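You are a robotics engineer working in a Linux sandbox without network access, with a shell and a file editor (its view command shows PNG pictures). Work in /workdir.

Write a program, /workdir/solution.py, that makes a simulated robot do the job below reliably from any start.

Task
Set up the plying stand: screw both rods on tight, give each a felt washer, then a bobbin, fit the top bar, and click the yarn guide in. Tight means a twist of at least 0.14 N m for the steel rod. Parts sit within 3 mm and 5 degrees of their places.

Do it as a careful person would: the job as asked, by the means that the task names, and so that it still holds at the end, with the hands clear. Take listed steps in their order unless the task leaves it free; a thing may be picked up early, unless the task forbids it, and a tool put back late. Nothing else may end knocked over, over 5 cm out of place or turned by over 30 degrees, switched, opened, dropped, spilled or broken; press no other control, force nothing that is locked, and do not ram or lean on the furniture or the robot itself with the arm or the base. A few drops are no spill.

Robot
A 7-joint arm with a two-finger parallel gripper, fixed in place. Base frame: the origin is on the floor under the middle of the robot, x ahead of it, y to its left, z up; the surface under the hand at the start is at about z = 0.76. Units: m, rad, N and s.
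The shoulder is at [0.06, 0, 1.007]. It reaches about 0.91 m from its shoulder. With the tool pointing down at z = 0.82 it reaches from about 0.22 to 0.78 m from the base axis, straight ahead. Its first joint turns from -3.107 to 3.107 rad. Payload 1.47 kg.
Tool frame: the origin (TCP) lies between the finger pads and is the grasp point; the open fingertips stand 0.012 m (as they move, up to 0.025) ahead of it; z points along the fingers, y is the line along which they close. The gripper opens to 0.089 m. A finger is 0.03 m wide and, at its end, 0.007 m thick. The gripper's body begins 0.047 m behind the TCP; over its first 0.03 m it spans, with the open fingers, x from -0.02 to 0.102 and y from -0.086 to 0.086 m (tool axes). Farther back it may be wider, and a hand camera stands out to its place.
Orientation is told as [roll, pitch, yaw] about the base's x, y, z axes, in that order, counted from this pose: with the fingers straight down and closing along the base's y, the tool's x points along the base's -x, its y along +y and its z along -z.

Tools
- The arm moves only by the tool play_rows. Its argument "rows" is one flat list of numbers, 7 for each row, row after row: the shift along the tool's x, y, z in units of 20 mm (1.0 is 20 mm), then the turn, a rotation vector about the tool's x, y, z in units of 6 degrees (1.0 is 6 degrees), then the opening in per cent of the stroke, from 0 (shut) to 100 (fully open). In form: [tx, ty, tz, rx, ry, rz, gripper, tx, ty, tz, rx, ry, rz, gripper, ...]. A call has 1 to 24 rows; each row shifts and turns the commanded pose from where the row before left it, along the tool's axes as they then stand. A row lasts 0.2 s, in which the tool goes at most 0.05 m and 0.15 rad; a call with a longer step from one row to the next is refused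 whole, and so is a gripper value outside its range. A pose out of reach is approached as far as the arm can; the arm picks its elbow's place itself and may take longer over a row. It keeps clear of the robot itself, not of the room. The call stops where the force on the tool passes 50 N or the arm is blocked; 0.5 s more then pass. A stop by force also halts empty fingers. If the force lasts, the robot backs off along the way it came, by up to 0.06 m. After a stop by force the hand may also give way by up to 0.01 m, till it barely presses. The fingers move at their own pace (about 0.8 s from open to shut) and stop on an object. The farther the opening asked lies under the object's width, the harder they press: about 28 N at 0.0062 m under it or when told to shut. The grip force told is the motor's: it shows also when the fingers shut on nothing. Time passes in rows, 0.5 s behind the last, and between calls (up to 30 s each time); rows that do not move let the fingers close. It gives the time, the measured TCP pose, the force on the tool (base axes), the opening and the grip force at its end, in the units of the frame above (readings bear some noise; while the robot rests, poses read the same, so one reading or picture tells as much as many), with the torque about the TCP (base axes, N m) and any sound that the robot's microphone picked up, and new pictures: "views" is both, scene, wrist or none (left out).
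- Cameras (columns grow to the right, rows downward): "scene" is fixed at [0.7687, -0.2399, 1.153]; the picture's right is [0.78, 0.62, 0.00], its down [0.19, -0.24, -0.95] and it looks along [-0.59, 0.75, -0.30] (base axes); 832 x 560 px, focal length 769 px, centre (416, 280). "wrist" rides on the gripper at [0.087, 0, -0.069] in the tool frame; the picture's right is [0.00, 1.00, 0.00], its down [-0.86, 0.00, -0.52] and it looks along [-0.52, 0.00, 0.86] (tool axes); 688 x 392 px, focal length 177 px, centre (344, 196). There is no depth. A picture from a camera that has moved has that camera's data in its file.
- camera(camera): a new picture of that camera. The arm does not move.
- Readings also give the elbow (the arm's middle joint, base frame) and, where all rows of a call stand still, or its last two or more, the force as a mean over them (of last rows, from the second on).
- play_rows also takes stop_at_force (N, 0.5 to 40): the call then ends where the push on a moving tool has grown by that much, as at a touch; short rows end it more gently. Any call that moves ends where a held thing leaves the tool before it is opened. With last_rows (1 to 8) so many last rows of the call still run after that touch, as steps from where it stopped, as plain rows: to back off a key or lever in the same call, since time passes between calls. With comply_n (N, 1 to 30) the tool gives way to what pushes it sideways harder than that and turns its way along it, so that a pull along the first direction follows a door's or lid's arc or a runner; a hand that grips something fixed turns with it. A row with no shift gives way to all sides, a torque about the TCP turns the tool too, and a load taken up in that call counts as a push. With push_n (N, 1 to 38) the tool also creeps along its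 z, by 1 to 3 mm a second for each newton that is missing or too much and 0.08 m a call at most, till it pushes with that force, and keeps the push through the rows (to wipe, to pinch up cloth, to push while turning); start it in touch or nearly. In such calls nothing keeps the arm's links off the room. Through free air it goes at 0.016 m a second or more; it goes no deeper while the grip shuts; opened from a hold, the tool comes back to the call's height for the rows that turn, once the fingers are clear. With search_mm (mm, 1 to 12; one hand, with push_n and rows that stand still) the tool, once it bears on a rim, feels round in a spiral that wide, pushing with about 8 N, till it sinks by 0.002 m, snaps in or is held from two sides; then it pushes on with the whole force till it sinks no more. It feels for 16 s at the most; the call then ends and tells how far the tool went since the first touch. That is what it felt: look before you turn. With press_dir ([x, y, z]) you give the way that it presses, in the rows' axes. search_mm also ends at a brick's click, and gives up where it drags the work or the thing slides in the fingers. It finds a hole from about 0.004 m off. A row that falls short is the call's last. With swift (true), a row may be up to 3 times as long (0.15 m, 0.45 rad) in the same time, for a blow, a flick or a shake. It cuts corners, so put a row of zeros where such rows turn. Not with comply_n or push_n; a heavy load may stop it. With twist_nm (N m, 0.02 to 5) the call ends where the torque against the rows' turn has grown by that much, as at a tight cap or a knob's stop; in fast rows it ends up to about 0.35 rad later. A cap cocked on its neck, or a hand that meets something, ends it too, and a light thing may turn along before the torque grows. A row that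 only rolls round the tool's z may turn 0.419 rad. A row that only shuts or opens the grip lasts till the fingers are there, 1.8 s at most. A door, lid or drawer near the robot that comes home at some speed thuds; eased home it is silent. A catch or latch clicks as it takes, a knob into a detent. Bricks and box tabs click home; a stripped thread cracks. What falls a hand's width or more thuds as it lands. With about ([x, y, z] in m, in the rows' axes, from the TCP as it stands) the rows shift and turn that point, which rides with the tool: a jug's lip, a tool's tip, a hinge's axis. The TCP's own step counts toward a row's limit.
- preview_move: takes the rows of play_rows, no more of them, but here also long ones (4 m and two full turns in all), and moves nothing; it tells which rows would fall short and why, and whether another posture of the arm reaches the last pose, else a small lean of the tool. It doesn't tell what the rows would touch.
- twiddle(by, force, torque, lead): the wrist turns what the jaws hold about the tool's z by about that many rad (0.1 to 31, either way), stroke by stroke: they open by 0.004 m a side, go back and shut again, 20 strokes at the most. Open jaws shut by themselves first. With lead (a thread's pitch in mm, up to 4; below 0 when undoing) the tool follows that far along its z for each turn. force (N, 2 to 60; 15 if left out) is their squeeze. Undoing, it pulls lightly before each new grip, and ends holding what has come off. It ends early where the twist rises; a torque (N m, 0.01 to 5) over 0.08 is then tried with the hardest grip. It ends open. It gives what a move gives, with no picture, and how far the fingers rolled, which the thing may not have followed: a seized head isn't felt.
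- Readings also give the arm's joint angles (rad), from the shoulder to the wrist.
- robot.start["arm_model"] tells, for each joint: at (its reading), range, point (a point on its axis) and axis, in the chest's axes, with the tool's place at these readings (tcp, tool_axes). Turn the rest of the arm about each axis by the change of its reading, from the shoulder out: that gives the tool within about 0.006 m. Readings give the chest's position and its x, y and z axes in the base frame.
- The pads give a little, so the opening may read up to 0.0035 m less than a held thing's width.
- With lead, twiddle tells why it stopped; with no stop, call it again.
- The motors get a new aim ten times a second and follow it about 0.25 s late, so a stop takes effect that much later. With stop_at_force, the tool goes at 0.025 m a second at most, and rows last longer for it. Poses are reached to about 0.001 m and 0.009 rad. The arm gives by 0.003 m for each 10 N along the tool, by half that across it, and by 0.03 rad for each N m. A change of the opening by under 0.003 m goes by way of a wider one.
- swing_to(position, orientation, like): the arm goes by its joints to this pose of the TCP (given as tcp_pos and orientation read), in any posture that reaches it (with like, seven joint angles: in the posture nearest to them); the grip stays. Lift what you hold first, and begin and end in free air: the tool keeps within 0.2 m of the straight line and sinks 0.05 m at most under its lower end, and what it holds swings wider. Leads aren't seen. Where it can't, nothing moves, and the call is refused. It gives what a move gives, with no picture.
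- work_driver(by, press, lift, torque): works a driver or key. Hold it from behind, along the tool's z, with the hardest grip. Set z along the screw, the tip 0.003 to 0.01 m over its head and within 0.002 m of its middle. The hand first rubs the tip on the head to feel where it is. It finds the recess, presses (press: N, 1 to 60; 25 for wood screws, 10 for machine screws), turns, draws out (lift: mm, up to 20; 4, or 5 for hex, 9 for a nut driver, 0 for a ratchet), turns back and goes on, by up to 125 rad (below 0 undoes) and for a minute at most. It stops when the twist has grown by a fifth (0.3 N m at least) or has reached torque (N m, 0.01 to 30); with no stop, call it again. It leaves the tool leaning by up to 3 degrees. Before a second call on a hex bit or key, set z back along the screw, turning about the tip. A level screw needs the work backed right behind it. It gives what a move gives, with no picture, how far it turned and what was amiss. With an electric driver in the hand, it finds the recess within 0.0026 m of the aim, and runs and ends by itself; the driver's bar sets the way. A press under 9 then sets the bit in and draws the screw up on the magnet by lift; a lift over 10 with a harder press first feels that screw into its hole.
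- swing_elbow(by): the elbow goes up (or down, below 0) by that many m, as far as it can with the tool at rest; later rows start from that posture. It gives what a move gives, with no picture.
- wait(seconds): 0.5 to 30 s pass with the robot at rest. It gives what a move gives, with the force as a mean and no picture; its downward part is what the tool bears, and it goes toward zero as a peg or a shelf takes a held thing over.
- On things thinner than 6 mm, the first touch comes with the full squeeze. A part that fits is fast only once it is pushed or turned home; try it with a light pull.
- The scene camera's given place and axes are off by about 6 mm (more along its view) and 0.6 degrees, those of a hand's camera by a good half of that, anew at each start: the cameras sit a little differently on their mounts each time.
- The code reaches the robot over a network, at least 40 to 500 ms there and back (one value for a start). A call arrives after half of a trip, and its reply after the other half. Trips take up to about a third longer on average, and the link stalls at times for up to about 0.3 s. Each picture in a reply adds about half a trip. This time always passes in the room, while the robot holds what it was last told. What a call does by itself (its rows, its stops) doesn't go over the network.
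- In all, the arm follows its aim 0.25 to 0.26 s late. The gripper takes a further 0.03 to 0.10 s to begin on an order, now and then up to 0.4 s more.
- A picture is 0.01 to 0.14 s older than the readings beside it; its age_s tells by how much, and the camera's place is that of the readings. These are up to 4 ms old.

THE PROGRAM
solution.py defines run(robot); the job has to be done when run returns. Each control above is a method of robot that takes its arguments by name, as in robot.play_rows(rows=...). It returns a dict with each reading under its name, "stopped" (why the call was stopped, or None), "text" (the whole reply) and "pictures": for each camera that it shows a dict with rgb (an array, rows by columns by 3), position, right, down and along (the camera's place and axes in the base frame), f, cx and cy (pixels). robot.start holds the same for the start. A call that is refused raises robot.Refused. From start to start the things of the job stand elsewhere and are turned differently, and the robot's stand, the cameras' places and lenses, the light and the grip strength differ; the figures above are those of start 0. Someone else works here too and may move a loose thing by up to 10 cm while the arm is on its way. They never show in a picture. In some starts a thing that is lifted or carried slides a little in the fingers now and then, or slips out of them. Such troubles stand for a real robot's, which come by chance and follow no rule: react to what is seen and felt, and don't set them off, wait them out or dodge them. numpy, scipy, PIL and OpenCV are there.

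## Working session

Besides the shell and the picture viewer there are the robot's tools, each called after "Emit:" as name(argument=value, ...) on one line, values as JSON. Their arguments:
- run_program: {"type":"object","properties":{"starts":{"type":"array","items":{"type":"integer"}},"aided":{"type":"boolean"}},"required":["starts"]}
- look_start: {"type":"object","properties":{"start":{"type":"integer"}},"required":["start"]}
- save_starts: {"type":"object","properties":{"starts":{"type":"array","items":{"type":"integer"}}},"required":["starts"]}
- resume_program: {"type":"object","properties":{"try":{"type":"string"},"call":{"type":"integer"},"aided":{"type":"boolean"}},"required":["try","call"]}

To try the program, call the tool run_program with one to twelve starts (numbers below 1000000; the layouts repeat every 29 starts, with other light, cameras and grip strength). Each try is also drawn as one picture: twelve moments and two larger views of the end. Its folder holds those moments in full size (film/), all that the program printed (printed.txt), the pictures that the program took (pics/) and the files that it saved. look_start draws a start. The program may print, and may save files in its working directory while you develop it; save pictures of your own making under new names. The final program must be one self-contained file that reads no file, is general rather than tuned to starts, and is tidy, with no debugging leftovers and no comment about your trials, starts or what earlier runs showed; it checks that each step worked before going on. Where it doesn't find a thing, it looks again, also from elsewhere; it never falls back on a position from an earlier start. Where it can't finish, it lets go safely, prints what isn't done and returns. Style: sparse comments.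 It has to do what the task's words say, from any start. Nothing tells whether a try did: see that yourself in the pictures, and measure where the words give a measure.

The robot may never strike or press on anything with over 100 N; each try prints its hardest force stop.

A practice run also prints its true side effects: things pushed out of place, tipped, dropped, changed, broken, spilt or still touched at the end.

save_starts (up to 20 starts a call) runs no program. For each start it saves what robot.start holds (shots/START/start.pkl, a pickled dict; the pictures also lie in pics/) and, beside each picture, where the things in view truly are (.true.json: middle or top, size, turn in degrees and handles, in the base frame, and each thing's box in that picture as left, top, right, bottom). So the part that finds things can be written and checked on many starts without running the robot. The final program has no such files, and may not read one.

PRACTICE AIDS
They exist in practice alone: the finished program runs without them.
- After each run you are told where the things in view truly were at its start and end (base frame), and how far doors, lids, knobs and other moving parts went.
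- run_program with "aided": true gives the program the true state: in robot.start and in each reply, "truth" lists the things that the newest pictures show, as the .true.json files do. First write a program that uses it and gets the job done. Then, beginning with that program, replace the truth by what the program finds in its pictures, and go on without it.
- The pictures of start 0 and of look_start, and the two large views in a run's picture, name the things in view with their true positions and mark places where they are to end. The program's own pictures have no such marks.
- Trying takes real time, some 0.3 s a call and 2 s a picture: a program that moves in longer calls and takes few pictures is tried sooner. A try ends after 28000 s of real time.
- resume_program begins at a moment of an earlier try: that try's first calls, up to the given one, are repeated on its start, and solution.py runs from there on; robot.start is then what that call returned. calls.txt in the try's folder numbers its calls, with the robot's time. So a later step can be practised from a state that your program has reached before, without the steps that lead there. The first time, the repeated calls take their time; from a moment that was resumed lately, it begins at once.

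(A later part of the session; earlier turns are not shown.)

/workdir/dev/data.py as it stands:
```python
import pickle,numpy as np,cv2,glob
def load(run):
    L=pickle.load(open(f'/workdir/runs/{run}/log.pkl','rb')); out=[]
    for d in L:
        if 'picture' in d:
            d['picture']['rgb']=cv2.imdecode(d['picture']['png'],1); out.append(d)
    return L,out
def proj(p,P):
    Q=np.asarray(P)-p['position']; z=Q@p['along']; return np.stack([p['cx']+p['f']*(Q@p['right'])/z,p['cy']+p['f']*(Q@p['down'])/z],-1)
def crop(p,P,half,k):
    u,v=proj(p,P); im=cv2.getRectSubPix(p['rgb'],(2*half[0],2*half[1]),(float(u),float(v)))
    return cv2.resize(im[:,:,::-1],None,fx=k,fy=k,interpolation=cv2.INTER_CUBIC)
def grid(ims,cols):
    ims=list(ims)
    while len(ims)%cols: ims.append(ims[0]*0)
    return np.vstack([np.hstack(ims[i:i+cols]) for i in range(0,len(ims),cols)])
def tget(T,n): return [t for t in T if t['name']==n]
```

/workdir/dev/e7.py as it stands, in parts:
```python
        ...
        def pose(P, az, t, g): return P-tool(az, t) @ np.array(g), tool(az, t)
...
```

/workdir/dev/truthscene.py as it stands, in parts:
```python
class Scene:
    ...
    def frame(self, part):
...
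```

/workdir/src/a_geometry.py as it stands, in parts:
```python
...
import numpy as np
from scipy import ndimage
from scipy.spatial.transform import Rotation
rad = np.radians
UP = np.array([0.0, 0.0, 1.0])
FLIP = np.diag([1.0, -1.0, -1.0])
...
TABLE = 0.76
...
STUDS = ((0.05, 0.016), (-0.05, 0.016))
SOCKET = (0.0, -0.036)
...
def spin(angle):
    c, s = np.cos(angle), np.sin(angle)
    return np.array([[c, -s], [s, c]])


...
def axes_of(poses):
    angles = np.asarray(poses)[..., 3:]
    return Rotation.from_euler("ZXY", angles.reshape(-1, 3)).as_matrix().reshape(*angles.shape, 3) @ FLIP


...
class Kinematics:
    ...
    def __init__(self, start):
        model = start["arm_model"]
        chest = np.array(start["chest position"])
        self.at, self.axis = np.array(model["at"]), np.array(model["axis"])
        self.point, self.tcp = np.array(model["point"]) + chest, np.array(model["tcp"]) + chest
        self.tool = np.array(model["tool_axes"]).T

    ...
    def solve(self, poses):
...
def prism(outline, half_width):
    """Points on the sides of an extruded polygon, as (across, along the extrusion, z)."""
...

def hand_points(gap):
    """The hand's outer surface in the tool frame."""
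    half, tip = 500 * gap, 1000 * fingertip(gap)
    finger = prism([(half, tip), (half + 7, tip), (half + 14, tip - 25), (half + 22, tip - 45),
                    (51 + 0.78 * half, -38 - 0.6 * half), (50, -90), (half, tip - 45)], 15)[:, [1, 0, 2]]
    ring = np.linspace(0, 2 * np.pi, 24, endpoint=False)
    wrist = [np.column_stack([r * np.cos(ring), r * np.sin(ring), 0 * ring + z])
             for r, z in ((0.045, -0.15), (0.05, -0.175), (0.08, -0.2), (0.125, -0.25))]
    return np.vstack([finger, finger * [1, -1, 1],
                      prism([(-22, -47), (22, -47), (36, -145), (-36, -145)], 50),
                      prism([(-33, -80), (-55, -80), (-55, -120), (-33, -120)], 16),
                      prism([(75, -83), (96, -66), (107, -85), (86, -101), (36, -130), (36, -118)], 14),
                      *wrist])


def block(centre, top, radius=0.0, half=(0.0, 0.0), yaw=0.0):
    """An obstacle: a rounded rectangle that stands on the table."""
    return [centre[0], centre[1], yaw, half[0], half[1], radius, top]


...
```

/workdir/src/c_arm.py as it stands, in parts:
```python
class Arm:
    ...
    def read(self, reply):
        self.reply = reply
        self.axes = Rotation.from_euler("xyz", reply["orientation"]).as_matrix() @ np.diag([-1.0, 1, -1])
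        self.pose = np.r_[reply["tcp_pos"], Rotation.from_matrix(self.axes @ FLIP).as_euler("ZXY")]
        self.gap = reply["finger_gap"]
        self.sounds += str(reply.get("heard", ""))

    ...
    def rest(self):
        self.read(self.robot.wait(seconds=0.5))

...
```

```bash
cd /workdir && cat > dev/tight.py <<'E'
import sys,pickle,numpy as np
for run in sys.argv[1:]:
    L=pickle.load(open(f'/workdir/runs/{run}/log.pkl','rb')); out=''; prev=None; rest=[]; n=0
    for d in L:
        if 'tighten' not in d['stack'] or 'tcp_pos' not in d: continue
        rods=[t for t in d['truth'] if t['name']=='steel rod' and abs(t['centre'][2]-.867)<.002]
        if not rods: continue
        t=min(rods,key=lambda t:np.linalg.norm(np.subtract(t['centre'],d['tcp_pos'])[:2])); b=[t for t in d['truth'] if t['name']=='plying stand base'][0]
        tw=d['ft_torque'][2]+np.cross(np.subtract(d['tcp_pos'],t['centre'])*[1,1,0],d['ft_force'])[2]
        if 'rest' in d['stack']: rest.append(tw); continue
        if rest: out+=' %d@%d'%(round(100*np.mean(rest)),prev); rest=[]
        if 'grip' in d['stack'] and d['finger_gap']<.03:
            n+=1
            if n>5: break
            out+='\n    g%.0fN y%d b%d:'%(d['gripper_force'],t['yaw'],b['yaw'])
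        if 'sweep' in d['stack'] and d['finger_gap']<.03: rest=[tw]; prev=t['yaw']
    print(run,out)
E
python3 dev/tight.py $(cd runs; ls -d 013_*) 012_start{1,5,7,20} | cut -c1-150
```

```text
013_start0 
    g28N y78 b140: 11@76 15@72 12@68 21@64
    g28N y89 b140: -3@85 3@80 10@75 10@71 12@68 15@64 22@60
013_start11 
    g28N y76 b-44: 7@72 15@70 7@70 4@70 12@68 18@65 16@62 13@60 8@60
    g28N y60 b-44: 8@60 13@60 18@58
    g28N y67 b-44: 11@62 15@58
    g28N y58 b-44: 3@58 15@57
    g28N y57 b-44: 8@57 12@56
013_start13 
    g28N y39 b41: 12@34 9@31 2@31 12@30 16@26 20@22
    g28N y99 b41: 11@95 16@92 17@88 13@85 15@81 14@81 12@81 8@81 15@81
    g28N y81 b41: 18@81
013_start14 
    g29N y-132 b52: 13@-137 19@-141 12@-141 9@-141 13@-141 18@-144 20@-148
    g28N y-121 b52: 13@-125 17@-130 14@-135 16@-139 16@-141
013_start15 
    g24N y-135 b-47: 11@-138 -5@-138 10@-140 11@-143 15@-146 14@-149 11@-149 8@-149 7@-149
    g24N y-149 b-47: 17@-149 13@-151 8@-151 0@-151 2@-151 16@-151 12@-152 8@-152 -1@-152
    g24N y-152 b-47: 13@-152 17@-153
    g24N y-130 b-47: 12@-134 15@-139 17@-143
    g24N y-143 b-47: 2@-143 14@-143 13@-144
013_start18 
    g28N y163 b-102: 1@158 6@154 10@149 12@145 11@143 5@142 11@142 15@139 19@136
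    g28N y136 b-103: 22@132
    g28N y96 b-103: 11@92 14@88 19@85 19@81 21@77
013_start2 
    g28N y9 b-32: 14@4 19@-1 21@-5
    g28N y27 b-31: 10@22 12@19 10@19 8@19 14@16 20@13
013_start21 
    g26N y56 b-123: 12@52 17@47 13@44 10@44 2@44 5@44 13@44
    g26N y44 b-123: 7@44 11@44 12@43 11@41 12@41 7@41 11@41
    g26N y41 b-123: 7@41 3@41 12@41 12@41 12@41 5@41 6@41
    g26N y41 b-123: 11@41 2@41 14@41 13@40 12@40 9@40 4@40
    g26N y40 b-123: 12@40 3@40 19@40 17@40
013_start22 
    g28N y-129 b-137: 12@-134 20@-139 16@-141 13@-141 10@-141 17@-142
    g28N y-142 b-137: -1@-142 -8@-142 -2@-142 5@-142 10@-142 -2@-142 -2@-142 -13@-142 -2@-142
    g28N y-142 b-137: -1@-142 -14@-142 9@-142 6@-142 5@-142 6@-142 -6@-142 5@-142 -5@-142
    g28N y-142 b-137: 5@-142 -11@-142 11@-142 23@-142 14@-142 23@-142 10@-142 -5@-142 10@-142
    g28N y-142 b-137: 18@-142 20@-142 13@-142 16@-142 19@-142 12@-142 29@-142 21@-142 20@-142
013_start25 
    g28N y-176 b38: 12@180 12@176 11@173 17@169 17@167 13@167 10@167 10@167 22@167
    g28N y93 b38: 11@89 12@85 9@83 14@83 14@80 18@77 18@74 14@74 10@74
    g28N y74 b38: 12@74 11@74 13@74 12@74 7@74 19@74
013_start27 
    g28N y115 b25: 12@111 16@106 21@101
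    g28N y128 b25: 18@123 15@118 18@113 15@111 15@111 11@111 18@111
013_start8 
    g28N y-130 b-42: 15@-135 20@-140
    g27N y-121 b-42: 14@-125 14@-130 11@-134 12@-137 17@-142 26@-142
012_start1 
    g28N y63 b127: 12@62 12@59 14@55 20@51 18@47 23@47
    g28N y63 b127: 13@59 12@56 18@52 23@48
012_start5 
    g28N y39 b121: 12@35 12@30 21@26
    g28N y41 b121: 13@36 19@31 22@26
012_start7 
    g28N y32 b142: 12@27 12@26 7@26 6@26 14@23 19@20 15@17 13@17 11@17
    g28N y17 b142: 11@17 19@16
    g28N y144 b142: 10@139 10@134 17@129 14@126 15@123 13@123 8@123 12@123 15@122
    g29N y122 b142: 12@120 13@120 2@120 12@120 20@120
012_start20 
    g27N y29 b-68: 12@24 17@20 10@18 9@18 5@18 7@18 19@16 12@14 10@14
    g27N y14 b-68: 4@14 11@14 18@14
    g27N y139 b-68: 12@134 13@130 17@127 10@125 8@125 -4@125 8@125 14@125 11@124
    g27N y124 b-68: 10@124 7@124 14@124 16@123 7@123 6@123 0@123 15@123 11@122
    g27N y122 b-68: 11@122 5@122 10@122 19@121
```

```bash
cd /workdir && grep -l twiddle dev/*.py; cat > /tmp/tw.py <<'E'
import sys,pickle,numpy as np,glob
rows=[]
for run in glob.glob('/workdir/runs/01[23]_*'):
    if run.endswith('013_start22'): continue
    L=pickle.load(open(f'{run}/log.pkl','rb')); grp=[];k=0;py=None
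    def flush():
        if grp: a=np.array(grp); rows.append([*a.mean(0),len(a)])
    for d in L:
        if 'tighten' not in d['stack'] or 'tcp_pos' not in d: continue
        rods=[t for t in d['truth'] if t['name']=='steel rod' and abs(t['centre'][2]-.867)<.002]
        if not rods or d['finger_gap']>.03: continue
        t=min(rods,key=lambda t:np.linalg.norm(np.subtract(t['centre'],d['tcp_pos'])[:2]))
        if 'grip' in d['stack']: k=0; py=t['yaw']; g=d['gripper_force']; continue
        if 'rest' not in d['stack']: flush(); grp=[]; k+=1; dy=py-t['yaw']; py=t['yaw']
        h=d['pose'][3]; F=np.array(d['ft_force']); fx=F[0]*np.cos(h)+F[1]*np.sin(h); fy=-F[0]*np.sin(h)+F[1]*np.cos(h)
        tw=d['ft_torque'][2]+np.cross(np.subtract(d['tcp_pos'],t['centre'])*[1,1,0],F)[2]
        grp.append([tw*28/g,fx,fy,F[2],k,dy])
    flush()
R=np.array(rows); S=R[(R[:,4]>=2)&(np.abs(R[:,5])<=1)]; print(len(S))
for name,c in (('fx',1),('fy',2),('fz',3)):
    print(name,[ (lo,len(s),s[:,0].mean().round(3)) for lo in range(-7,7,1) for s in [S[(S[:,c]>=lo)&(S[:,c]<lo+1)]] if len(s)>2])
q=S[(np.abs(S[:,1])<1.2)&(np.abs(S[:,3])<1.5)]; print('calm',len(q),np.percentile(q[:,0],[10,50,90]).round(3),[(k,q[q[:,4]==k][:,0].mean().round(3)) for k in range(2,10) if (q[:,4]==k).any()])
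E
python3 /tmp/tw.py | sed 's/np.float64//g'
```

```text
dev/e3.py
dev/e4.pyTraceback (most recent call last):
  File "/tmp/tw.py", line 14, in <module>
    if 'rest' not in d['stack']: flush(); grp=[]; k+=1; dy=py-t['yaw']; py=t['yaw']
                                                           ~~^~~~~~~~~
TypeError: unsupported operand type(s) for -: 'NoneType' and 'float'
```

```bash
cd /workdir && sed -i "s/if 'rest' not in d\['stack'\]: flush/if py is None: continue\n        if 'rest' not in d['stack']: flush/" /tmp/tw.py; python3 /tmp/tw.py | sed 's/np.float64//g'; grep -h twiddle dev/e3.py dev/e4.py; grep -rh -i -A1 "twiddle\|rolled" runs/00[3-8]*/printed.txt | cut -c1-330 | head -12
```

```text
218
fx [(-4, 3, (0.093)), (-3, 9, (0.097)), (-2, 36, (0.107)), (-1, 70, (0.11)), (0, 74, (0.12)), (1, 18, (0.1)), (2, 6, (0.059))]
fy [(-4, 12, (0.124)), (-3, 22, (0.116)), (-2, 17, (0.095)), (-1, 53, (0.109)), (0, 81, (0.109)), (1, 14, (0.122)), (2, 10, (0.094)), (3, 7, (0.122))]
fz [(-4, 3, (0.136)), (-3, 3, (0.092)), (-2, 4, (0.073)), (-1, 56, (0.106)), (0, 114, (0.112)), (1, 19, (0.103)), (2, 12, (0.128)), (3, 5, (0.104))]
calm 136 [0.05  0.119 0.165] [(2, (0.095)), (3, (0.141)), (4, (0.127)), (5, (0.107)), (6, (0.086)), (7, (0.117)), (8, (0.118)), (9, (0.131))]
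                    a.call('twiddle', by=6.28, force=25, torque=0.2, lead=1.25); a.snap('scene'); a.tr('rod', 'base')
                    a.call('twiddle', by=12, force=25, torque=0.2, lead=1.25); a.snap('scene'); a.tr('rod', 'base')
        a.call('twiddle', by=25, force=25, torque=0.2, lead=1.25); a.snap('scene'); a.tr('rod', 'base')
23 twiddle t 65.4 [0.2605, 0.4464, 0.9338] [-0.005, -0.018, -2.527] F [0.2, 0.4, 0.5] [-0.02, -0.04, 0.0] gap 0.0159 0.1 q7 0.543 None ['mean force: [-0.33, 0.23, -0.04]', 'fingers rolled: 6.283', 'strokes: 3']
       plying stand base [0.309, 0.428, 0.779] 140.0 0 [0.76, 0.798]
--
25 twiddle t 93.8 [0.2606, 0.4481, 0.9322] [0.002, -0.019, -2.534] F [0.3, 0.1, -0.7] [-0.02, 0.01, -0.01] gap 0.0159 0.1 q7 0.571 None ['mean force: [-0.03, 0.24, -0.09]', 'fingers rolled: 6.283', 'strokes: 4']
       plying stand base [0.309, 0.428, 0.779] 140.0 0 [0.76, 0.798]
--
27 twiddle t 122.3 [0.2598, 0.4476, 0.9312] [0.003, -0.023, -2.529] F [0.2, 0.4, 0.5] [-0.01, -0.04, -0.01] gap 0.0159 0.2 q7 0.574 None ['mean force: [-0.06, -0.16, 0.19]', 'fingers rolled: 6.283', 'strokes: 4']
       plying stand base [0.309, 0.428, 0.779] 140.0 0 [0.76, 0.798]
--
29 twiddle t 150.6 [0.2604, 0.448, 0.9308] [0.016, -0.028, -2.534] F [-0.5, 0.6, 0.8] [0.02, 0.01, -0.01] gap 0.0159 0.0 q7 0.597 None ['mean force: [0.14, -0.11, -0.24]', 'fingers rolled: 6.283', 'strokes: 4']
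       plying stand base [0.309, 0.428, 0.779] 140.0 0 [0.76, 0.798]
--
```

```bash
cd /workdir && cat > /tmp/g.py <<'E'
import sys; sys.path[:0]=['/workdir/dev']
from data import *
ims=[]
L,P=load(sys.argv[1]); seen={}
for d in P:
    st=d['stack']; step=[s for s in st if s.startswith('fit_')]
    if not step: continue
    key=(step[0],'pick' if 'pick' in st else 'tighten' if 'tighten' in st else 'present'); seen.setdefault(key,[]).append(d)
for step in ('fit_rod','fit_washer','fit_bobbin','fit_bar'):
    for d in seen[step,'pick'][-2:]+seen[step,'present'][-1:]:
        ims.append(cv2.resize(d['picture']['rgb'][60:340,204:484,::-1],None,fx=1.5,fy=1.5,interpolation=cv2.INTER_CUBIC))
cv2.imwrite('/workdir/v/g.png',grid(ims,3))
E
python3 /tmp/g.py 013_start8
```

```text
(no output)
```

View /workdir/v/g.png

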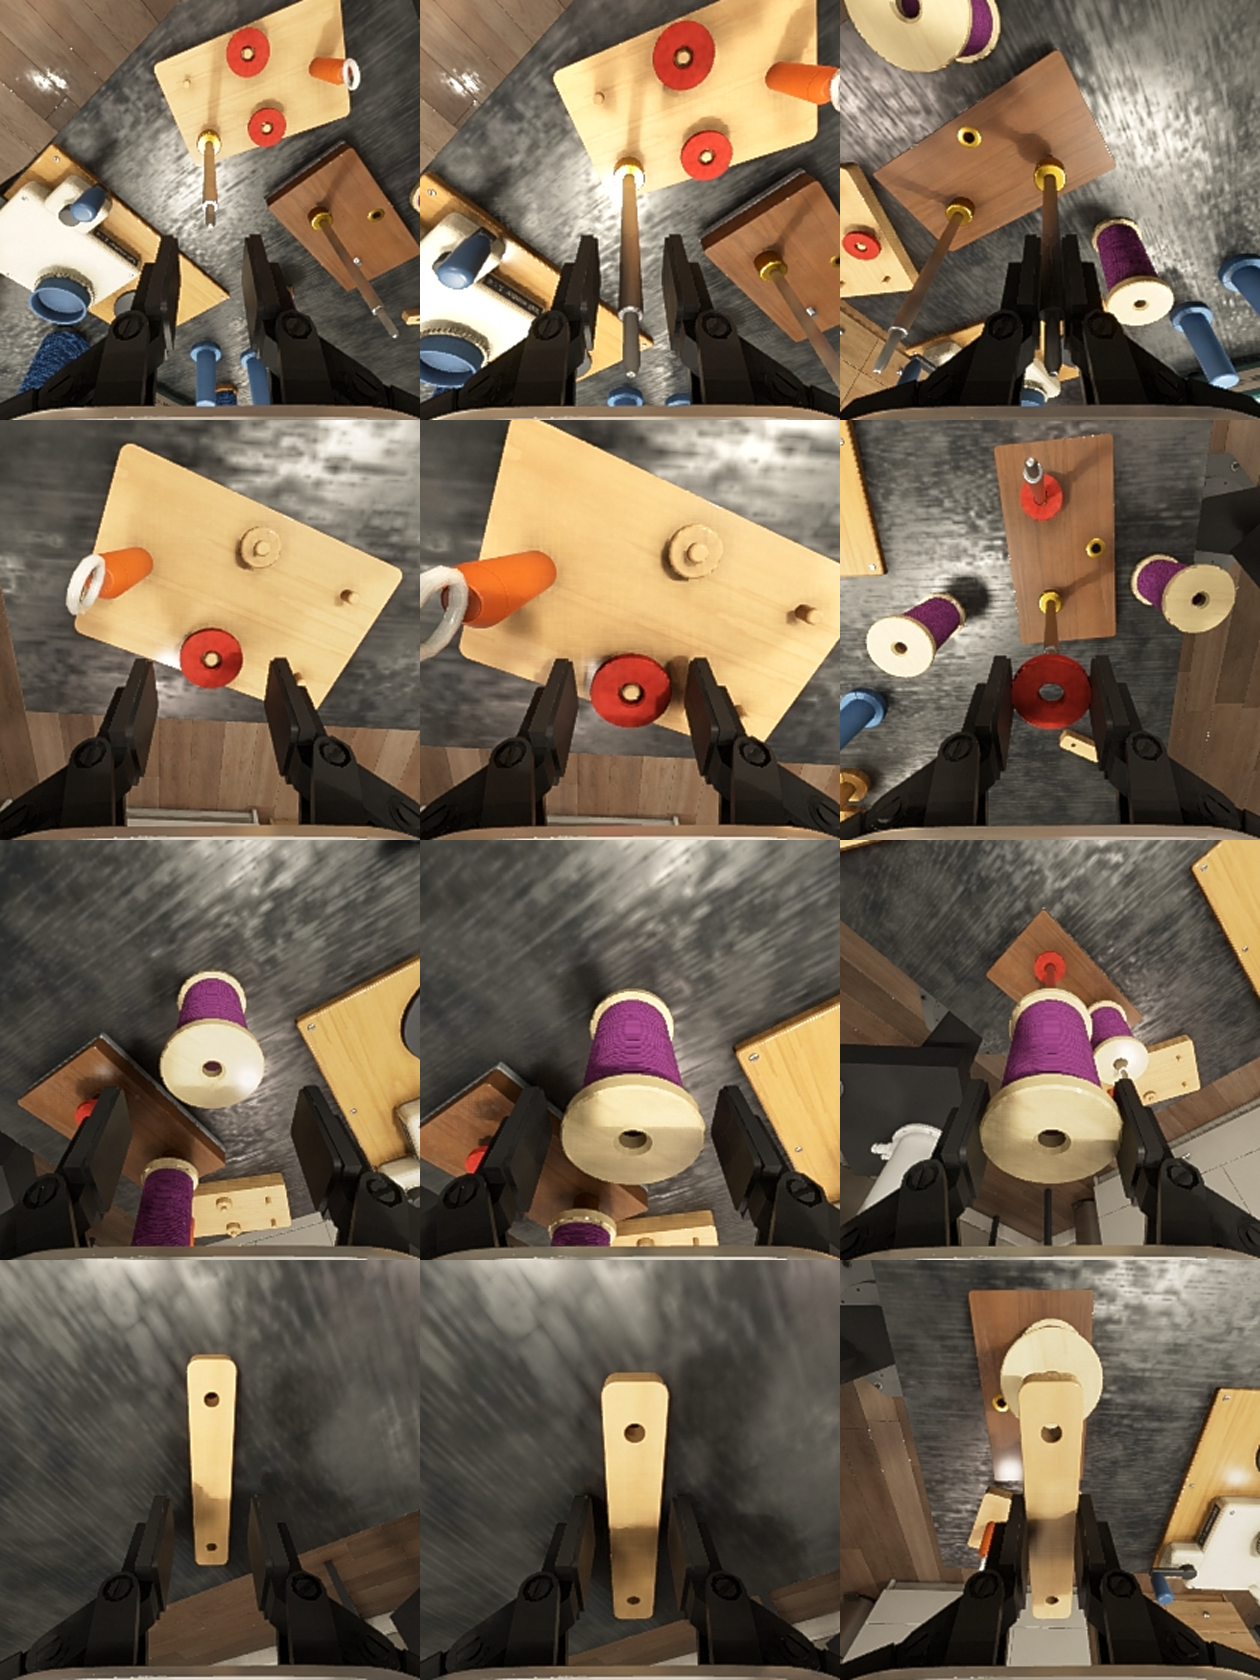

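```bash
cd /workdir && mkdir -p old && cp -r src old/src1 && cp dev/truthscene.py old/ && cat > src/b_parts.py <<'E'


@dataclass
class Solid:
    """An upright cylinder or box in a part's frame.

    The cue is the colour that marks it out. Of its outline the pictures are searched for the
    top, the bottom, the sides, and the crease between the top face and the near side.
    """
    low: float
    high: float
    radius: float = 0.0
    half: tuple = (0.0, 0.0)
    at: tuple = (0.0, 0.0)
    cue: str = ""
    edges: str = "top bottom sides"

    def rim(self):
        """Points round the solid, their outward normals and their spacing."""
        if self.radius:
            turn = np.linspace(0, 2 * np.pi, 36, endpoint=False)
            normals = np.column_stack([np.cos(turn), np.sin(turn)])
            return self.at + self.radius * normals, normals, self.radius * turn[1]
        points, normals = [], []
        for normal in np.array([(1, 0), (0, 1), (-1, 0), (0, -1)]):
            reach = np.abs(normal[::-1]) @ self.half - 0.006
            for along in np.linspace(-reach, reach, int(2 * reach / 0.004) + 1):
                points.append(normal * self.half + along * normal[::-1])
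                normals.append(normal)
        return np.array(points) + self.at, np.array(normals, float), 0.004

    def shell(self):
        points = self.rim()[0][::3]
        return np.vstack([np.column_stack([points, np.full(len(points), z)]) for z in (self.low, self.high)])

    def outline(self, eye):
        """The edges that show from eye, as rows of point, tangent, outward normal and spacing."""
        points, normals, spacing = self.rim()
        facing = np.sum((eye[:2] - points) * normals, axis=1) > 0
        above = eye[2] > self.high
        rims = {"top": (self.high, facing != above), "crease": (self.high, facing & above),
                "bottom": (self.low, facing != (eye[2] < self.low))}
        rows = [(*p, z, -n[1] * spacing, n[0] * spacing, 0, *n, 0)
                for name, (z, shown) in rims.items() if name in self.edges
                for p, n in zip(points[shown], normals[shown])]
        towards = eye[:2] - self.at
        if "sides" in self.edges and 0 < self.radius < np.linalg.norm(towards):
            heights = np.arange(self.low + 0.002, self.high - 0.001, 0.004)
            for sign in (-1, 1):
                n = spin(sign * np.arccos(self.radius / np.linalg.norm(towards))) @ towards / np.linalg.norm(towards)
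                rows += [(*(self.at + self.radius * n), z, 0, 0, 0.004, *n, 0) for z in heights]
        return np.reshape(rows, (-1, 3, 3))

    def hides(self, eye, points):
        """Whether the solid stands between the eye and these points, or nearly so."""
        ray = points - eye
        slab = (np.array([[self.low], [self.high]]) - eye[2]) / (ray[:, 2] + 1e-9)
        enter, leave = np.maximum(slab.min(0), 0), np.minimum(slab.max(0), 1 - 0.002 / np.linalg.norm(ray, axis=1))
        nearest = ray[:, :2] @ (self.at - eye[:2]) / (np.sum(ray[:, :2] ** 2, axis=1) + 1e-12)
        passes = eye[:2] + np.stack([enter, np.clip(nearest, enter, leave), leave])[..., None] * ray[:, :2]
        aside = np.linalg.norm(np.maximum(np.abs(passes - self.at) - self.half, 0), axis=-1).min(0)
        return (enter < leave) & (aside < self.radius + 0.0015)


def hole(height, radius, at=(0.0, 0.0), cue="dark"):
    return Solid(height, height, radius, at=at, cue=cue, edges="top crease")


SOLIDS = {
    "base": [Solid(0, 0.029, half=(0.1, 0.055), cue="wood", edges="top crease"),
             hole(0.029, 0.0095, SOCKET, "brass"), hole(0.029, 0.0047, SOCKET),
             *[Solid(0.029, 0.038, 0.004, at=stud) for stud in STUDS]],
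    "board": [Solid(0, 0.018, half=(0.055, 0.085), cue="wood")],
    "rod": [Solid(0, 0.016, 0.0125, cue="brass"), Solid(0.016, 0.135, 0.005), Solid(0.135, 0.156, 0.003)],
    "washer": [Solid(0, 0.006, 0.019, cue="red")],
    "bobbin": [Solid(0.092, 0.1, 0.029, cue="pale"), Solid(0.008, 0.092, 0.024, cue="purple", edges="sides"),
               Solid(0, 0.008, 0.029, cue="pale"), hole(0.1, 0.006)],
    "bar": [Solid(0, 0.014, half=(0.068, 0.011), cue="wood"),
            hole(0.014, 0.0036, (-0.05, 0)), hole(0.014, 0.0036, (0.05, 0))],
    "guide": [Solid(0.014, 0.066, 0.009, cue="red", edges="bottom sides"),
              Solid(0, 0.014, 0.004), Solid(0.066, 0.092, 0.0105)],
}
HAND = "hand"


def placement(x, y, z, yaw=0.0):
    matrix = np.eye(4)
    matrix[:2, :2], matrix[:3, 3] = spin(yaw), (x, y, z)
    return matrix


def apply(matrix, points):
    return np.asarray(points) @ matrix[:3, :3].T + matrix[:3, 3]


@dataclass(eq=False)
class Part:
    """A thing and its place on its holder: another thing, the hand, or none if it stands loose."""
    kind: str
    holder: object = None
    local: np.ndarray = None

    @property
    def solids(self):
        return SOLIDS[self.kind]

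    @property
    def height(self):
        return max(solid.high for solid in self.solids)

    def shell(self):
        return np.vstack([solid.shell() for solid in self.solids])
E
cat > src/d1_view.py <<'E'


# Mixes of red, green and blue that fall off from the inside of a thing to its outside.
CUES = {
    "wood": [(1, 0, -1)],
    "brass": [(0, 1, -1)],
    "red": [(1, -1, 0)],
    "purple": [(0, -1, 1)],
    "pale": [(0, 0.6, 0), (0, 1, -1)],
    "dark": [(-0.5, -0.5, 0)],
}


def sample(image, pixels):
    x, y = np.moveaxis(np.clip(pixels, -1e4, 1e4).astype(np.float32), -1, 0)
    return cv2.remap(image, x, y, cv2.INTER_LINEAR)


class View:
    """A picture; mount is the correction (shift and turn) to its camera's given place."""

    def __init__(self, picture, mount=np.zeros(6)):
        image = picture["rgb"].astype(np.float32)
        flat = image[::4, ::4].reshape(-1, 3)
        light = flat.mean(1)
        grey = flat[(np.ptp(flat, axis=1) < 0.22 * light) & (light > 30) & (light < 200)]
        self.image = image * (grey.mean() / grey.mean(0) if len(grey) > 100 else np.float32(1))
        self.free = np.pad(np.ones(np.subtract(image.shape[:2], 8), np.uint8), 4)
        self.given = np.column_stack([picture["right"], picture["down"], picture["along"]]), picture["position"]
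        self.focus, self.centre = picture["f"], np.array([picture["cx"], picture["cy"]]) - 0.5
        self.adjust(mount)

    def adjust(self, mount):
        axes, place = self.given
        self.axes, self.eye = axes @ Rotation.from_rotvec(mount[3:]).as_matrix(), place + axes @ mount[:3]

    def project(self, points):
        local = (points - self.eye) @ self.axes
        return self.centre + self.focus * local[..., :2] / np.maximum(local[..., 2:], 1e-3)

    def cast(self, pixels, height):
        """Where the rays through these pixels meet the level at this height."""
        rays = np.column_stack([(pixels - self.centre) / self.focus, np.ones(len(pixels))]) @ self.axes.T
        return self.eye + rays * (height - self.eye[2]) / np.minimum(rays[:, 2:], -1e-3)

    def mask_hand(self, tool, gap):
        for piece in hand_pieces(gap)[:3]:
            points = apply(tool, piece)
            corners = self.project(points[(points - self.eye) @ self.axes[:, 2] > 0.015])
            cv2.fillConvexPoly(self.free, cv2.convexHull(corners.round().astype(np.int32)), 0)

    def shows(self, points):
        return sample(self.free, self.project(points)[None])[0] > 0

    def crossings(self, pixels, normals, cue, reach):
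        """The colour steps within reach along each normal: their offsets and strengths."""
        steps = np.arange(-round(2 * reach) - 2, round(2 * reach) + 3) / 2
        line = pixels[:, None] + steps[:, None] * normals[:, None]
        aside = normals[:, None, ::-1] * (1, -1)
        colours = sum(sample(self.image, line + k * aside) for k in (-1, 0, 1)) / 3
        fall = -2 * ndimage.gaussian_filter1d(colours, 1.2, axis=1, order=1, mode="nearest")
        fall = (fall @ np.transpose(CUES[cue])).max(-1)
        before, here, after = fall[:, :-2], fall[:, 1:-1], fall[:, 2:]
        peak = (here >= before) & (here > after) & (here > 3)
        offsets = steps[1:-1] + 0.25 * (before - after) / np.minimum(before - 2 * here + after, -1e-6) * peak
        return offsets, peak * here ** 2 / (here ** 2 + 8 ** 2)

    def proposals(self, face, around, span, count):
        """Likely places (x, y, yaw) of a level face, from its rim in a view from straight above."""
        cell, size = 0.003, int(np.hypot(*face.half) / 0.003 + face.radius / 0.003) + 2
        ticks = np.arange(-span - size * cell, span + size * cell, cell)
        grid = np.stack(np.broadcast_arrays(around[0] + ticks, around[1] + ticks[:, None], TABLE + face.high), -1)
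        pixels = self.project(grid)
        plan = sample(self.image @ np.float32(CUES[face.cue][0]), pixels)
        slope = np.dstack([ndimage.gaussian_filter(plan, 1.2, order=order) for order in ((0, 1), (1, 0))])
        slope *= sample(cv2.erode(self.free, np.ones((5, 5))), pixels)[..., None]
        slope /= -np.linalg.norm(slope, axis=2, keepdims=True) - 4
        points, normals, _ = face.rim()
        yaws = [0.0] if face.radius else rad(np.arange(0, 180, 4))
        scores = []
        for yaw in yaws:
            pattern = np.zeros((2 * size + 1, 2 * size + 1, 2), np.float32)
            column, row = (points @ spin(yaw).T / cell).round().astype(int).T + size
            pattern[row, column] = normals @ spin(yaw).T
            scores.append(cv2.matchTemplate(slope, pattern, cv2.TM_CCORR) / len(points))
        best, turn = np.max(scores, axis=0), np.argmax(scores, axis=0)
        peaks = np.argwhere((best == ndimage.maximum_filter(best, 9)) & (best > 0.25))
        return [(*grid[row + size, column + size, :2], yaws[turn[row, column]])
                for row, column in sorted(peaks, key=lambda peak: -best[tuple(peak)])[:count]]
E
python3 - <<'E'
p='/workdir/src/a_geometry.py'; s=open(p).read()
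s=s.replace('''def hand_points(gap):
    """The hand's outer surface in the tool frame."""''','''def hand_pieces(gap):
    """The surfaces of the fingers, body, plug, camera and wrist in the tool frame."""''')
s=s.replace('''    return np.vstack([finger, finger * [1, -1, 1],
                      prism([(-22, -47), (22, -47), (36, -145), (-36, -145)], 50),
                      prism([(-33, -80), (-55, -80), (-55, -120), (-33, -120)], 16),
                      prism([(75, -83), (96, -66), (107, -85), (86, -101), (36, -130), (36, -118)], 14),
                      *wrist])
''','''    return [finger, finger * [1, -1, 1],
            prism([(-22, -47), (22, -47), (36, -145), (-36, -145)], 50),
            prism([(-33, -80), (-55, -80), (-55, -120), (-33, -120)], 16),
            prism([(75, -83), (96, -66), (107, -85), (86, -101), (36, -130), (36, -118)], 14),
            *wrist]


def hand_points(gap):
    return np.vstack(hand_pieces(gap))
''')
open(p,'w').write(s)
E
cat > dev/lib.py <<'E'
import sys,importlib.util,glob
def module(files,name='devsol'):
    src=''.join(open('/workdir/'+f).read() for f in files); import os
    path=f'/tmp/{name}_{os.getpid()}.py'; open(path,'w').write(src); sp=importlib.util.spec_from_file_location(name,path); m=importlib.util.module_from_spec(sp); sys.modules[name]=m; sp.loader.exec_module(m); return m
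E
cat > /tmp/g.py <<'E'
import sys; sys.path[:0]=['/workdir/dev']
from data import *; from lib import module
m=module(['src/a_geometry.py','src/b_parts.py','src/d1_view.py'])
L,P=load('013_start8'); ims=[]
for d in (P[3],P[11],P[18],P[24]):
    v=m.View(d['picture']); T=np.eye(4); T[:3,:3]=m.axes_of(d['pose']); T[:3,3]=d['pose'][:3]; v.mask_hand(T,d['gap'])
    im=v.image.clip(0,255).astype(np.uint8)[...,::-1].copy(); im[v.free==0]=im[v.free==0]//2+np.uint8([0,70,0]); ims.append(im)
cv2.imwrite('/workdir/v/g.png',grid(ims,2))
E
python3 /tmp/g.py
```

```text
(no output)
```

View /workdir/v/g.png

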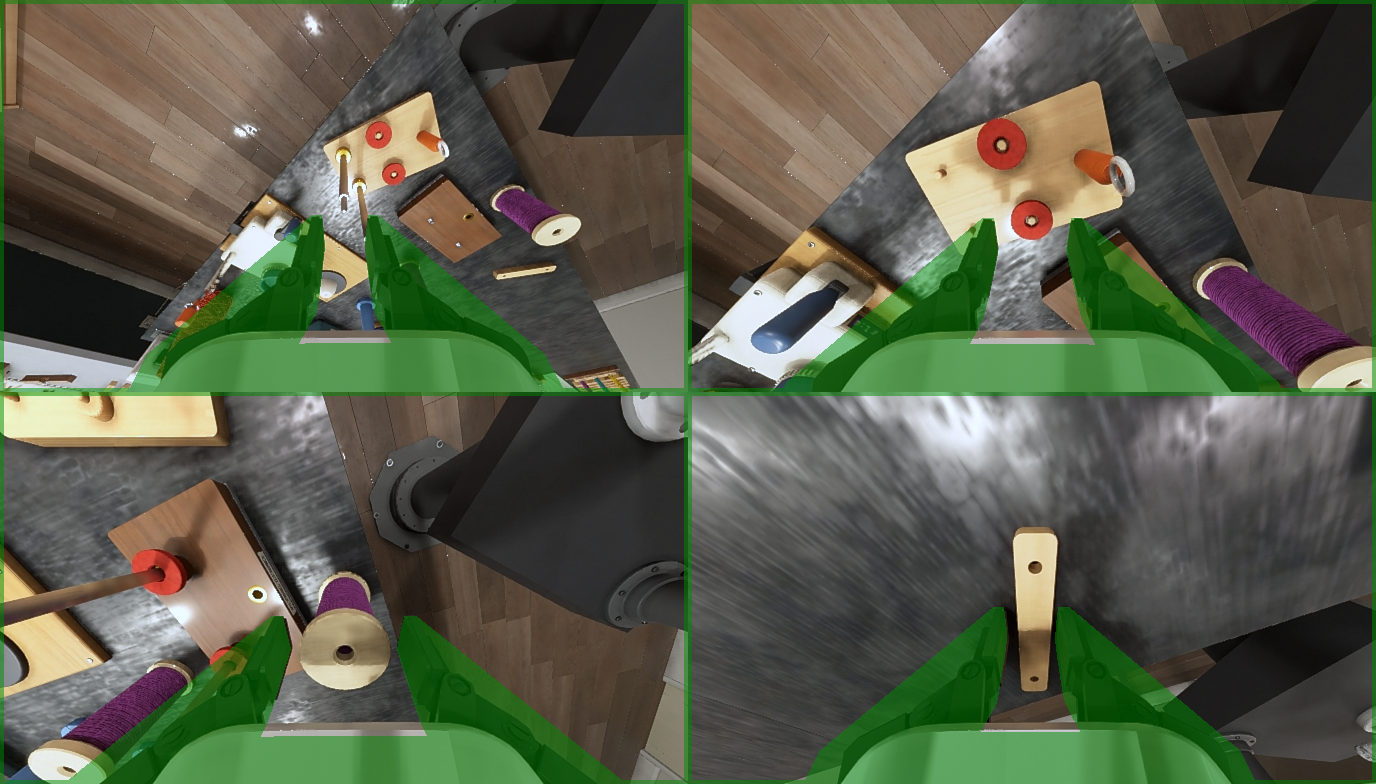

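```bash
cd /workdir && python3 - <<'E'
p='/workdir/src/d1_view.py'; s=open(p).read()
s=s.replace('''        for piece in hand_pieces(gap)[:3]:
            points = apply(tool, piece)
''','''        left, right, body = hand_pieces(gap)[:3]
        for piece in (left, right, body + (0.003, 0, 0.005)):
            points = apply(tool, piece)
''')
open(p,'w').write(s)
p='/workdir/src/c_arm.py'; s=open(p).read()
s=s.replace('''        self.gap = reply''','''        self.tool = np.vstack([np.column_stack([self.axes, self.pose[:3]]), (0, 0, 0, 1)])
        self.gap = reply''')
open(p,'w').write(s)
E
cat > src/d2_tracker.py <<'E'


class Tracker:
    """A Kalman filter for the camera's mounting and the parts' places, fed by edges in pictures.

    Each has six entries in the state, a shift and a turn, in the axes of what holds it.
    """

    def __init__(self, arm, parts):
        self.arm, self.parts = arm, parts
        self.mount = np.zeros(6)
        self.spread = np.zeros((6 * len(parts) + 6,) * 2)
        self.spread[:6, :6] = np.diag([0.003] * 3 + [0.006] * 3) ** 2

    def frame(self, part):
        if part is None or part is HAND:
            return np.eye(4) if part is None else self.arm.tool
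        return self.frame(part.holder) @ part.local

    def root(self, part):
        return part if part.holder in (None, HAND) else self.root(part.holder)

    def family(self, body):
        return [part for part in self.parts if self.root(part) is body]

    def placed(self):
        return [part for part in self.parts if self.root(part).local is not None]

    def slot(self, part):
        first = 6 * self.parts.index(part) + 6
        return slice(first, first + 6)

    def state(self):
        return self.mount, self.spread.copy(), [part.local for part in self.parts]

    def restore(self, state):
        self.mount, self.spread = state[0], state[1].copy()
        for part, local in zip(self.parts, state[2]):
            part.local = local

    def set_place(self, part, local, shift, turn, pivot=0.0):
        part.local = local
        self.spread[self.slot(part)] = self.spread[:, self.slot(part)] = 0
        self.loosen(part, shift, turn, pivot)

    def loosen(self, part, shift, turn, pivot=0.0):
        """Adds doubt: mm along the part's own axes, and degrees about a point on its axis."""
        axes = part.local[:3, :3]
        modes = np.block([[axes, np.cross(axes.T, -pivot * axes[:, 2]).T], [0 * axes, axes]])
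        modes *= np.r_[np.multiply(shift, 0.001), rad(turn)]
        self.spread[self.slot(part), self.slot(part)] += modes @ modes.T

    def nudge(self, step):
        self.mount = self.mount + step[:6]
        for part in self.placed():
            shift, turn = step[self.slot(part)].reshape(2, 3)
            part.local = part.local.copy()
            part.local[:3, 3] += shift
            part.local[:3, :3] = Rotation.from_rotvec(turn).as_matrix() @ part.local[:3, :3]

    def gradient(self, part, points, ways):
        """How the state moves these points of the part along these directions."""
        rows = np.zeros((len(points), len(self.spread)))
        while part not in (None, HAND):
            axes = self.frame(part.holder)[:3, :3]
            lever = points - self.frame(part)[:3, 3]
            rows[:, self.slot(part)] = np.hstack([ways @ axes, np.cross(lever, ways) @ axes])
            part = part.holder
        return rows

    def feel(self, part, height):
        """Takes in that the part's underside was felt at this height."""
        origin = self.frame(part)[:3, 3]
        row = self.gradient(part, origin[None], UP[None])[0]
        gain = self.spread @ row / (row @ self.spread @ row + 0.0005 ** 2)
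        self.spread -= np.outer(gain, row @ self.spread)
        self.nudge(gain * (height - origin[2]))

    def marks(self, view, parts):
        """For each solid, the pixels of its edges in view, their normals, gradients and weights."""
        view.adjust(self.mount)
        owners, rows = [], []
        for part in parts:
            frame = self.frame(part)
            for solid in (solid for solid in part.solids if solid.cue):
                owners.append((part, solid))
                rows.append(solid.outline(apply(np.linalg.inv(frame), view.eye)) @ frame[:3, :3].T)
                rows[-1][:, 0] += frame[:3, 3]
        index = np.repeat(np.arange(len(rows)), [len(group) for group in rows])
        points, tangents, outward = np.vstack(rows).transpose(1, 0, 2)
        pixels = view.project(points)
        shown = view.shows(points)
        for part in self.placed():
            back = np.linalg.inv(self.frame(part))
            for solid in (solid for solid in part.solids if solid.high > solid.low):
                own = np.array([p is part and s is solid for p, s in owners])[index]
                shown[shown] = own[shown] | ~solid.hides(apply(back, view.eye), apply(back, points[shown]))
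        along = view.project(points + tangents / 10) - pixels
        length = np.linalg.norm(along, axis=1) + 1e-9
        normals = along[:, ::-1] * (1, -1) / length[:, None]
        normals *= np.sign(np.sum(normals * (view.project(points + outward / 1000) - pixels), axis=1))[:, None]
        local = (points - view.eye) @ view.axes
        pull = np.column_stack([view.focus * normals, -np.sum(normals * (pixels - view.centre), axis=1)])
        pull /= local[:, 2:]
        marks = []
        for number, (part, solid) in enumerate(owners):
            mine = shown & (index == number)
            if 10 * length[mine].sum() > 8:
                gradient = self.gradient(part, points[mine], pull[mine] @ view.axes.T)
                gradient[:, :6] = -np.hstack([pull[mine], np.cross(local[mine], pull[mine])])
                marks.append((part, solid, pixels[mine], normals[mine], gradient, np.minimum(1, 10 * length[mine] / 3)))
        return marks

    def fit(self, view, parts):
        """Moves the estimate onto the picture's edges. Gives the share of the outline that was
        found, and how much of the outline is in view."""
        size, total, narrowing = len(self.spread), np.zeros(len(self.spread)), 1.5
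        for _ in range(3):
            marks = self.marks(view, parts)
            if not marks:
                return 0.0, 0.0
            # Each solid may also look a little swollen or shifted in one picture.
            slack = [np.column_stack([0.3 * np.ones(len(mark[3])), 0.12 * mark[3]]) for mark in marks]
            rows = np.hstack([np.vstack([mark[4] for mark in marks]), linalg.block_diag(*slack)])
            prior = linalg.block_diag(self.spread, np.eye(3 * len(marks)))
            doubt = np.sqrt(np.sum(rows @ prior * rows, axis=1)).clip(0, 8)
            reach = 2.5 + 2 * narrowing * doubt.max()
            found = [view.crossings(pixels, normals, solid.cue, reach) for _, solid, pixels, normals, *_ in marks]
            offsets, strengths = (np.vstack(half) for half in zip(*found))
            weights = np.concatenate([mark[5] for mark in marks])
            start = np.r_[total, np.zeros(3 * len(marks))]
            step = np.zeros(len(prior))
            for _ in range(4):
                width = np.maximum(0.8, narrowing * doubt)
                narrowing *= 0.72
                trust = strengths * np.exp(-0.5 * ((offsets - (rows @ step)[:, None]) / width[:, None]) ** 2)
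                offset, trust = offsets[np.arange(len(rows)), trust.argmax(1)], trust.max(1)
                weighted = rows.T * weights * trust / (0.5 * width) ** 2
                posterior = np.linalg.solve(np.eye(len(prior)) + prior @ weighted @ rows, prior)
                step = posterior @ weighted @ (offset + rows @ start) - start
            self.nudge(step[:size])
            total += step[:size]
        self.spread = (posterior + posterior.T)[:size, :size] / 2
        ends = np.cumsum([0] + [len(mark[5]) for mark in marks[:-1]])
        amounts = np.add.reduceat(weights, ends)
        self.detail = [(m[0].kind, m[0].solids.index(m[1]), round(a), s, 0.3 * d) for m, a, s, d in zip(marks, amounts, np.add.reduceat(weights * trust, ends) / amounts, step[size::3])]
        return np.average(np.add.reduceat(weights * trust, ends) / amounts, weights=amounts ** 0.5), amounts.sum()

    def trial(self, view, parts):
        state = self.state()
        result = self.fit(view, parts)
        self.restore(state)
        return result
E
sed -i 's/^from scipy import ndimage/from scipy import linalg, ndimage/' src/a_geometry.py
cat > dev/replay1.py <<'E'
"""Tracker started from the truth (with an error), run over the logged pictures."""
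import sys; sys.path[:0]=['/workdir/dev']
from data import *; from lib import module; import time,types,collections
m=module(['src/a_geometry.py','src/b_parts.py','src/d1_view.py','src/d2_tracker.py'])
NAMES=dict(base='plying stand base', rod='steel rod', washer='felt washer', bobbin='plying bobbin', bar='top bar', guide='yarn guide', board='parts board')
def tool(d):
    T=np.eye(4); T[:3,:3]=m.axes_of(d['pose']); T[:3,3]=d['pose'][:3]; return T
stats=collections.defaultdict(list)
for run in sys.argv[1:]:
    L,P=load(run); arm=types.SimpleNamespace(); parts=[m.Part(k[0]) for k in P[0]['parts']]; tr=m.Tracker(arm,parts); old=[0]*len(parts); t0=time.time(); errs=collections.defaultdict(list)
    T=sum([d['truth'] for d in P[:3]],[]); bobs=list({tuple(t['centre']):t for t in tget(T,'plying bobbin')}.values())
    for d in P:
        arm.tool=tool(d)
        for i,(p,(kind,h,seat,pivot)) in enumerate(zip(parts,d['parts'])):
            if h==old[i] and p.local is not None: continue
            old[i]=h
            if h is None:
                t=tget(T,NAMES[kind])[0] if kind!='bobbin' else None
                if kind=='bobbin':
                    first=[e for e in P if 'fit_bobbin' in e['stack'] and e['parts'][3][1] is None]; t=bobs[0]
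                    if first: t=min(bobs,key=lambda t:np.linalg.norm(t['centre'][:2]-first[-1]['pose'][:2]))
                    if i==4: t=[b for b in bobs if b is not t][0]
                tr.set_place(p,m.placement(t['centre'][0]+.003,t['centre'][1]-.002,.76,np.radians(t['yaw']+2)),(4,4,0),(0,0,3 if kind!='bobbin' else 0))
            elif h=='hand':
                p.holder=m.HAND; gx,gz,tilt=d['hold']; M=np.eye(4); M[:3,:3]=m.FLIP@m.Rotation.from_euler('y',-tilt).as_matrix(); M[:3,3]=(gx,0,gz)-pivot*M[:3,2]
                tr.set_place(p,M,(1,.3,2),(.3,1,.3 if kind=='bar' else 0),pivot)
            else:
                p.holder=parts[h]; play=dict(rod=.2,washer=1,bobbin=.7,bar=.4,guide=.4)[kind]
                tr.set_place(p,m.placement(seat[0],seat[1],seat[2]),(play,play,.2),(0,0,0))
        for p in parts:
            if p.holder is None: tr.loosen(p,(.2,.2,0),(0,0,.1*(p.kind!='bobbin'))) if p.kind!='base' or 'present' not in d['stack'] and 'tighten' not in d['stack'] else tr.loosen(p,(.7,.7,0),(0,0,.5))
        v=m.View(d['picture']); v.mask_hand(arm.tool,d['gap']); s=tr.fit(v,parts)
        for k,i,a,sup,dil in tr.detail: stats[k,i].append((a,sup,dil))
        for p in parts:
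            c=m.apply(tr.frame(p),(0,0,dict(base=.019,board=.015).get(p.kind,p.height/2))); ts=tget(d['truth'],NAMES[p.kind])
            if ts and d['n']>10 and np.linalg.norm(c-arm.tool[:3,3])<.2:
                e=min((c-t['centre'] for t in ts),key=np.linalg.norm)
                if np.linalg.norm(e)<.03: errs[p.kind+('H' if p.holder is m.HAND else '')].append(np.hypot(*e[:2])*1000)
    print(run,'%.1fs'%((time.time()-t0)/len(P)),'mount',(tr.mount*1000).round(1),'sd',(np.sqrt(np.diag(tr.spread)[:6])*1000).round(2)[[0,2,3]],' '.join('%s %.1f/%.1f'%(k,np.median(v),max(v)) for k,v in sorted(errs.items())))
for k,v in sorted(stats.items()):
    v=np.array(v); g=v[v[:,0]>12]
    if len(g): print(k,len(g),'support',np.percentile(g[:,1],[5,25,50]).round(2),'dil %.2f sd %.2f'%(g[:,2].mean(),g[:,2].std()),'big: %.2f'%(g[g[:,0]>np.percentile(g[:,0],75),2].mean()))
E
OMP_NUM_THREADS=1 python3 dev/replay1.py 013_start{8,0,13,14,18,25}
```

```text
013_start8 0.2s mount [-0.7 -0.6 -3.9  1.   1.5  5.4] sd [0.06 0.04 0.18] bar 0.7/0.9 barH 0.5/0.5 base 0.9/1.3 board 0.8/1.1 bobbin 1.2/1.8 bobbinH 0.8/1.1 guide 0.7/0.9 guideH 0.5/0.5 rod 0.9/1.7 rodH 0.9/0.9 washer 0.8/1.4 washerH 0.5/0.5
013_start0 0.2s mount [ 3.3 -3.5 -1.4 -1.  -3.7 -0.7] sd [0.06 0.04 0.19] bar 0.7/0.9 barH 0.2/0.2 base 0.6/1.3 board 0.5/0.9 bobbin 0.4/1.6 bobbinH 0.4/0.7 guide 0.4/0.5 guideH 0.7/0.7 rod 0.5/1.2 rodH 2.3/2.5 washer 0.7/1.2 washerH 1.5/1.6
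013_start13 0.2s mount [ 1.8 -1.1 -2.2  1.7 -2.8 -0.3] sd [0.06 0.04 0.19] bar 0.6/0.7 barH 0.3/0.3 base 0.7/1.1 board 1.1/2.0 bobbin 0.5/1.1 bobbinH 1.1/1.5 guide 0.9/1.5 guideH 0.7/0.7 rod 0.6/2.0 rodH 1.6/1.7 washer 1.0/1.9 washerH 1.3/1.4
013_start14 0.2s mount [ 0.9 -0.4  5.8 -2.5  2.4 -6.5] sd [0.06 0.04 0.21] bar 0.9/1.0 barH 0.5/0.5 base 0.7/1.1 board 0.5/0.7 bobbin 0.8/1.5 bobbinH 0.6/0.9 guide 0.6/1.0 guideH 0.8/0.8 rod 0.7/1.1 rodH 0.8/0.9 washer 0.6/1.8 washerH 1.2/1.4
013_start18 0.2s mount [-1.7  2.3 -0.1  1.3  8.7  0.7] sd [0.06 0.04 0.2 ] bar 0.9/0.9 barH 0.4/0.4 base 0.5/0.9 board 0.9/1.3 bobbin 0.7/1.3 bobbinH 0.4/0.8 guide 0.9/1.4 guideH 0.2/0.2 rod 0.6/1.3 rodH 1.7/2.0 washer 0.5/1.3 washerH 2.2/2.8
013_start25 0.2s mount [-0.5  0.1  0.9  3.9  4.   2. ] sd [0.06 0.04 0.21] bar 0.3/1.0 barH 0.2/0.2 base 0.7/1.2 board 0.9/1.1 bobbin 0.5/1.3 bobbinH 1.2/1.3 guide 0.3/0.9 guideH 0.4/0.4 rod 0.7/1.9 rodH 2.0/2.3 washer 0.7/1.8 washerH 1.2/1.7
('bar', 0) 104 support [0.45 0.67 0.73] dil 0.22 sd 0.30 big: 0.25
('bar', 1) 3 support [0.97 0.97 0.97] dil 0.10 sd 0.17 big: nan
('bar', 2) 5 support [0.79 0.79 0.87] dil 0.25 sd 0.18 big: nan
('base', 0) 161 support [0.29 0.57 0.69] dil 0.06 sd 0.25 big: 0.08
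('base', 1) 63 support [0.36 0.6  0.69] dil -0.05 sd 0.21 big: -0.19
('base', 2) 9 support [0.75 0.89 0.93] dil 0.46 sd 0.23 big: 0.86
('board', 0) 142 support [0.57 0.69 0.77] dil 0.41 sd 0.28 big: 0.56
('bobbin', 0) 184 support [0.68 0.79 0.86] dil -0.33 sd 0.27 big: -0.51
('bobbin', 1) 146 support [0.54 0.63 0.73] dil 0.32 sd 0.31 big: 0.49
('bobbin', 2) 207 support [0.49 0.66 0.76] dil -0.22 sd 0.21 big: -0.29
('bobbin', 3) 60 support [0.3  0.43 0.63] dil 0.14 sd 0.77 big: -0.09
('guide', 0) 92 support [0.72 0.8  0.84] dil -0.26 sd 0.13 big: -0.16
('rod', 0) 138 support [0.01 0.27 0.41] dil -0.51 sd 0.29 big: -0.69
('washer', 0) 191 support [0.75 0.83 0.89] dil -0.47 sd 0.22 big: -0.63/workdir/dev/replay1.py:42: RuntimeWarning: Mean of empty slice.
  if len(g): print(k,len(g),'support',np.percentile(g[:,1],[5,25,50]).round(2),'dil %.2f sd %.2f'%(g[:,2].mean(),g[:,2].std()),'big: %.2f'%(g[g[:,0]>np.percentile(g[:,0],75),2].mean()))
numpy/_core/_methods.py:144: RuntimeWarning: invalid value encountered in scalar divide
  ret = ret.dtype.type(ret / rcount)
```

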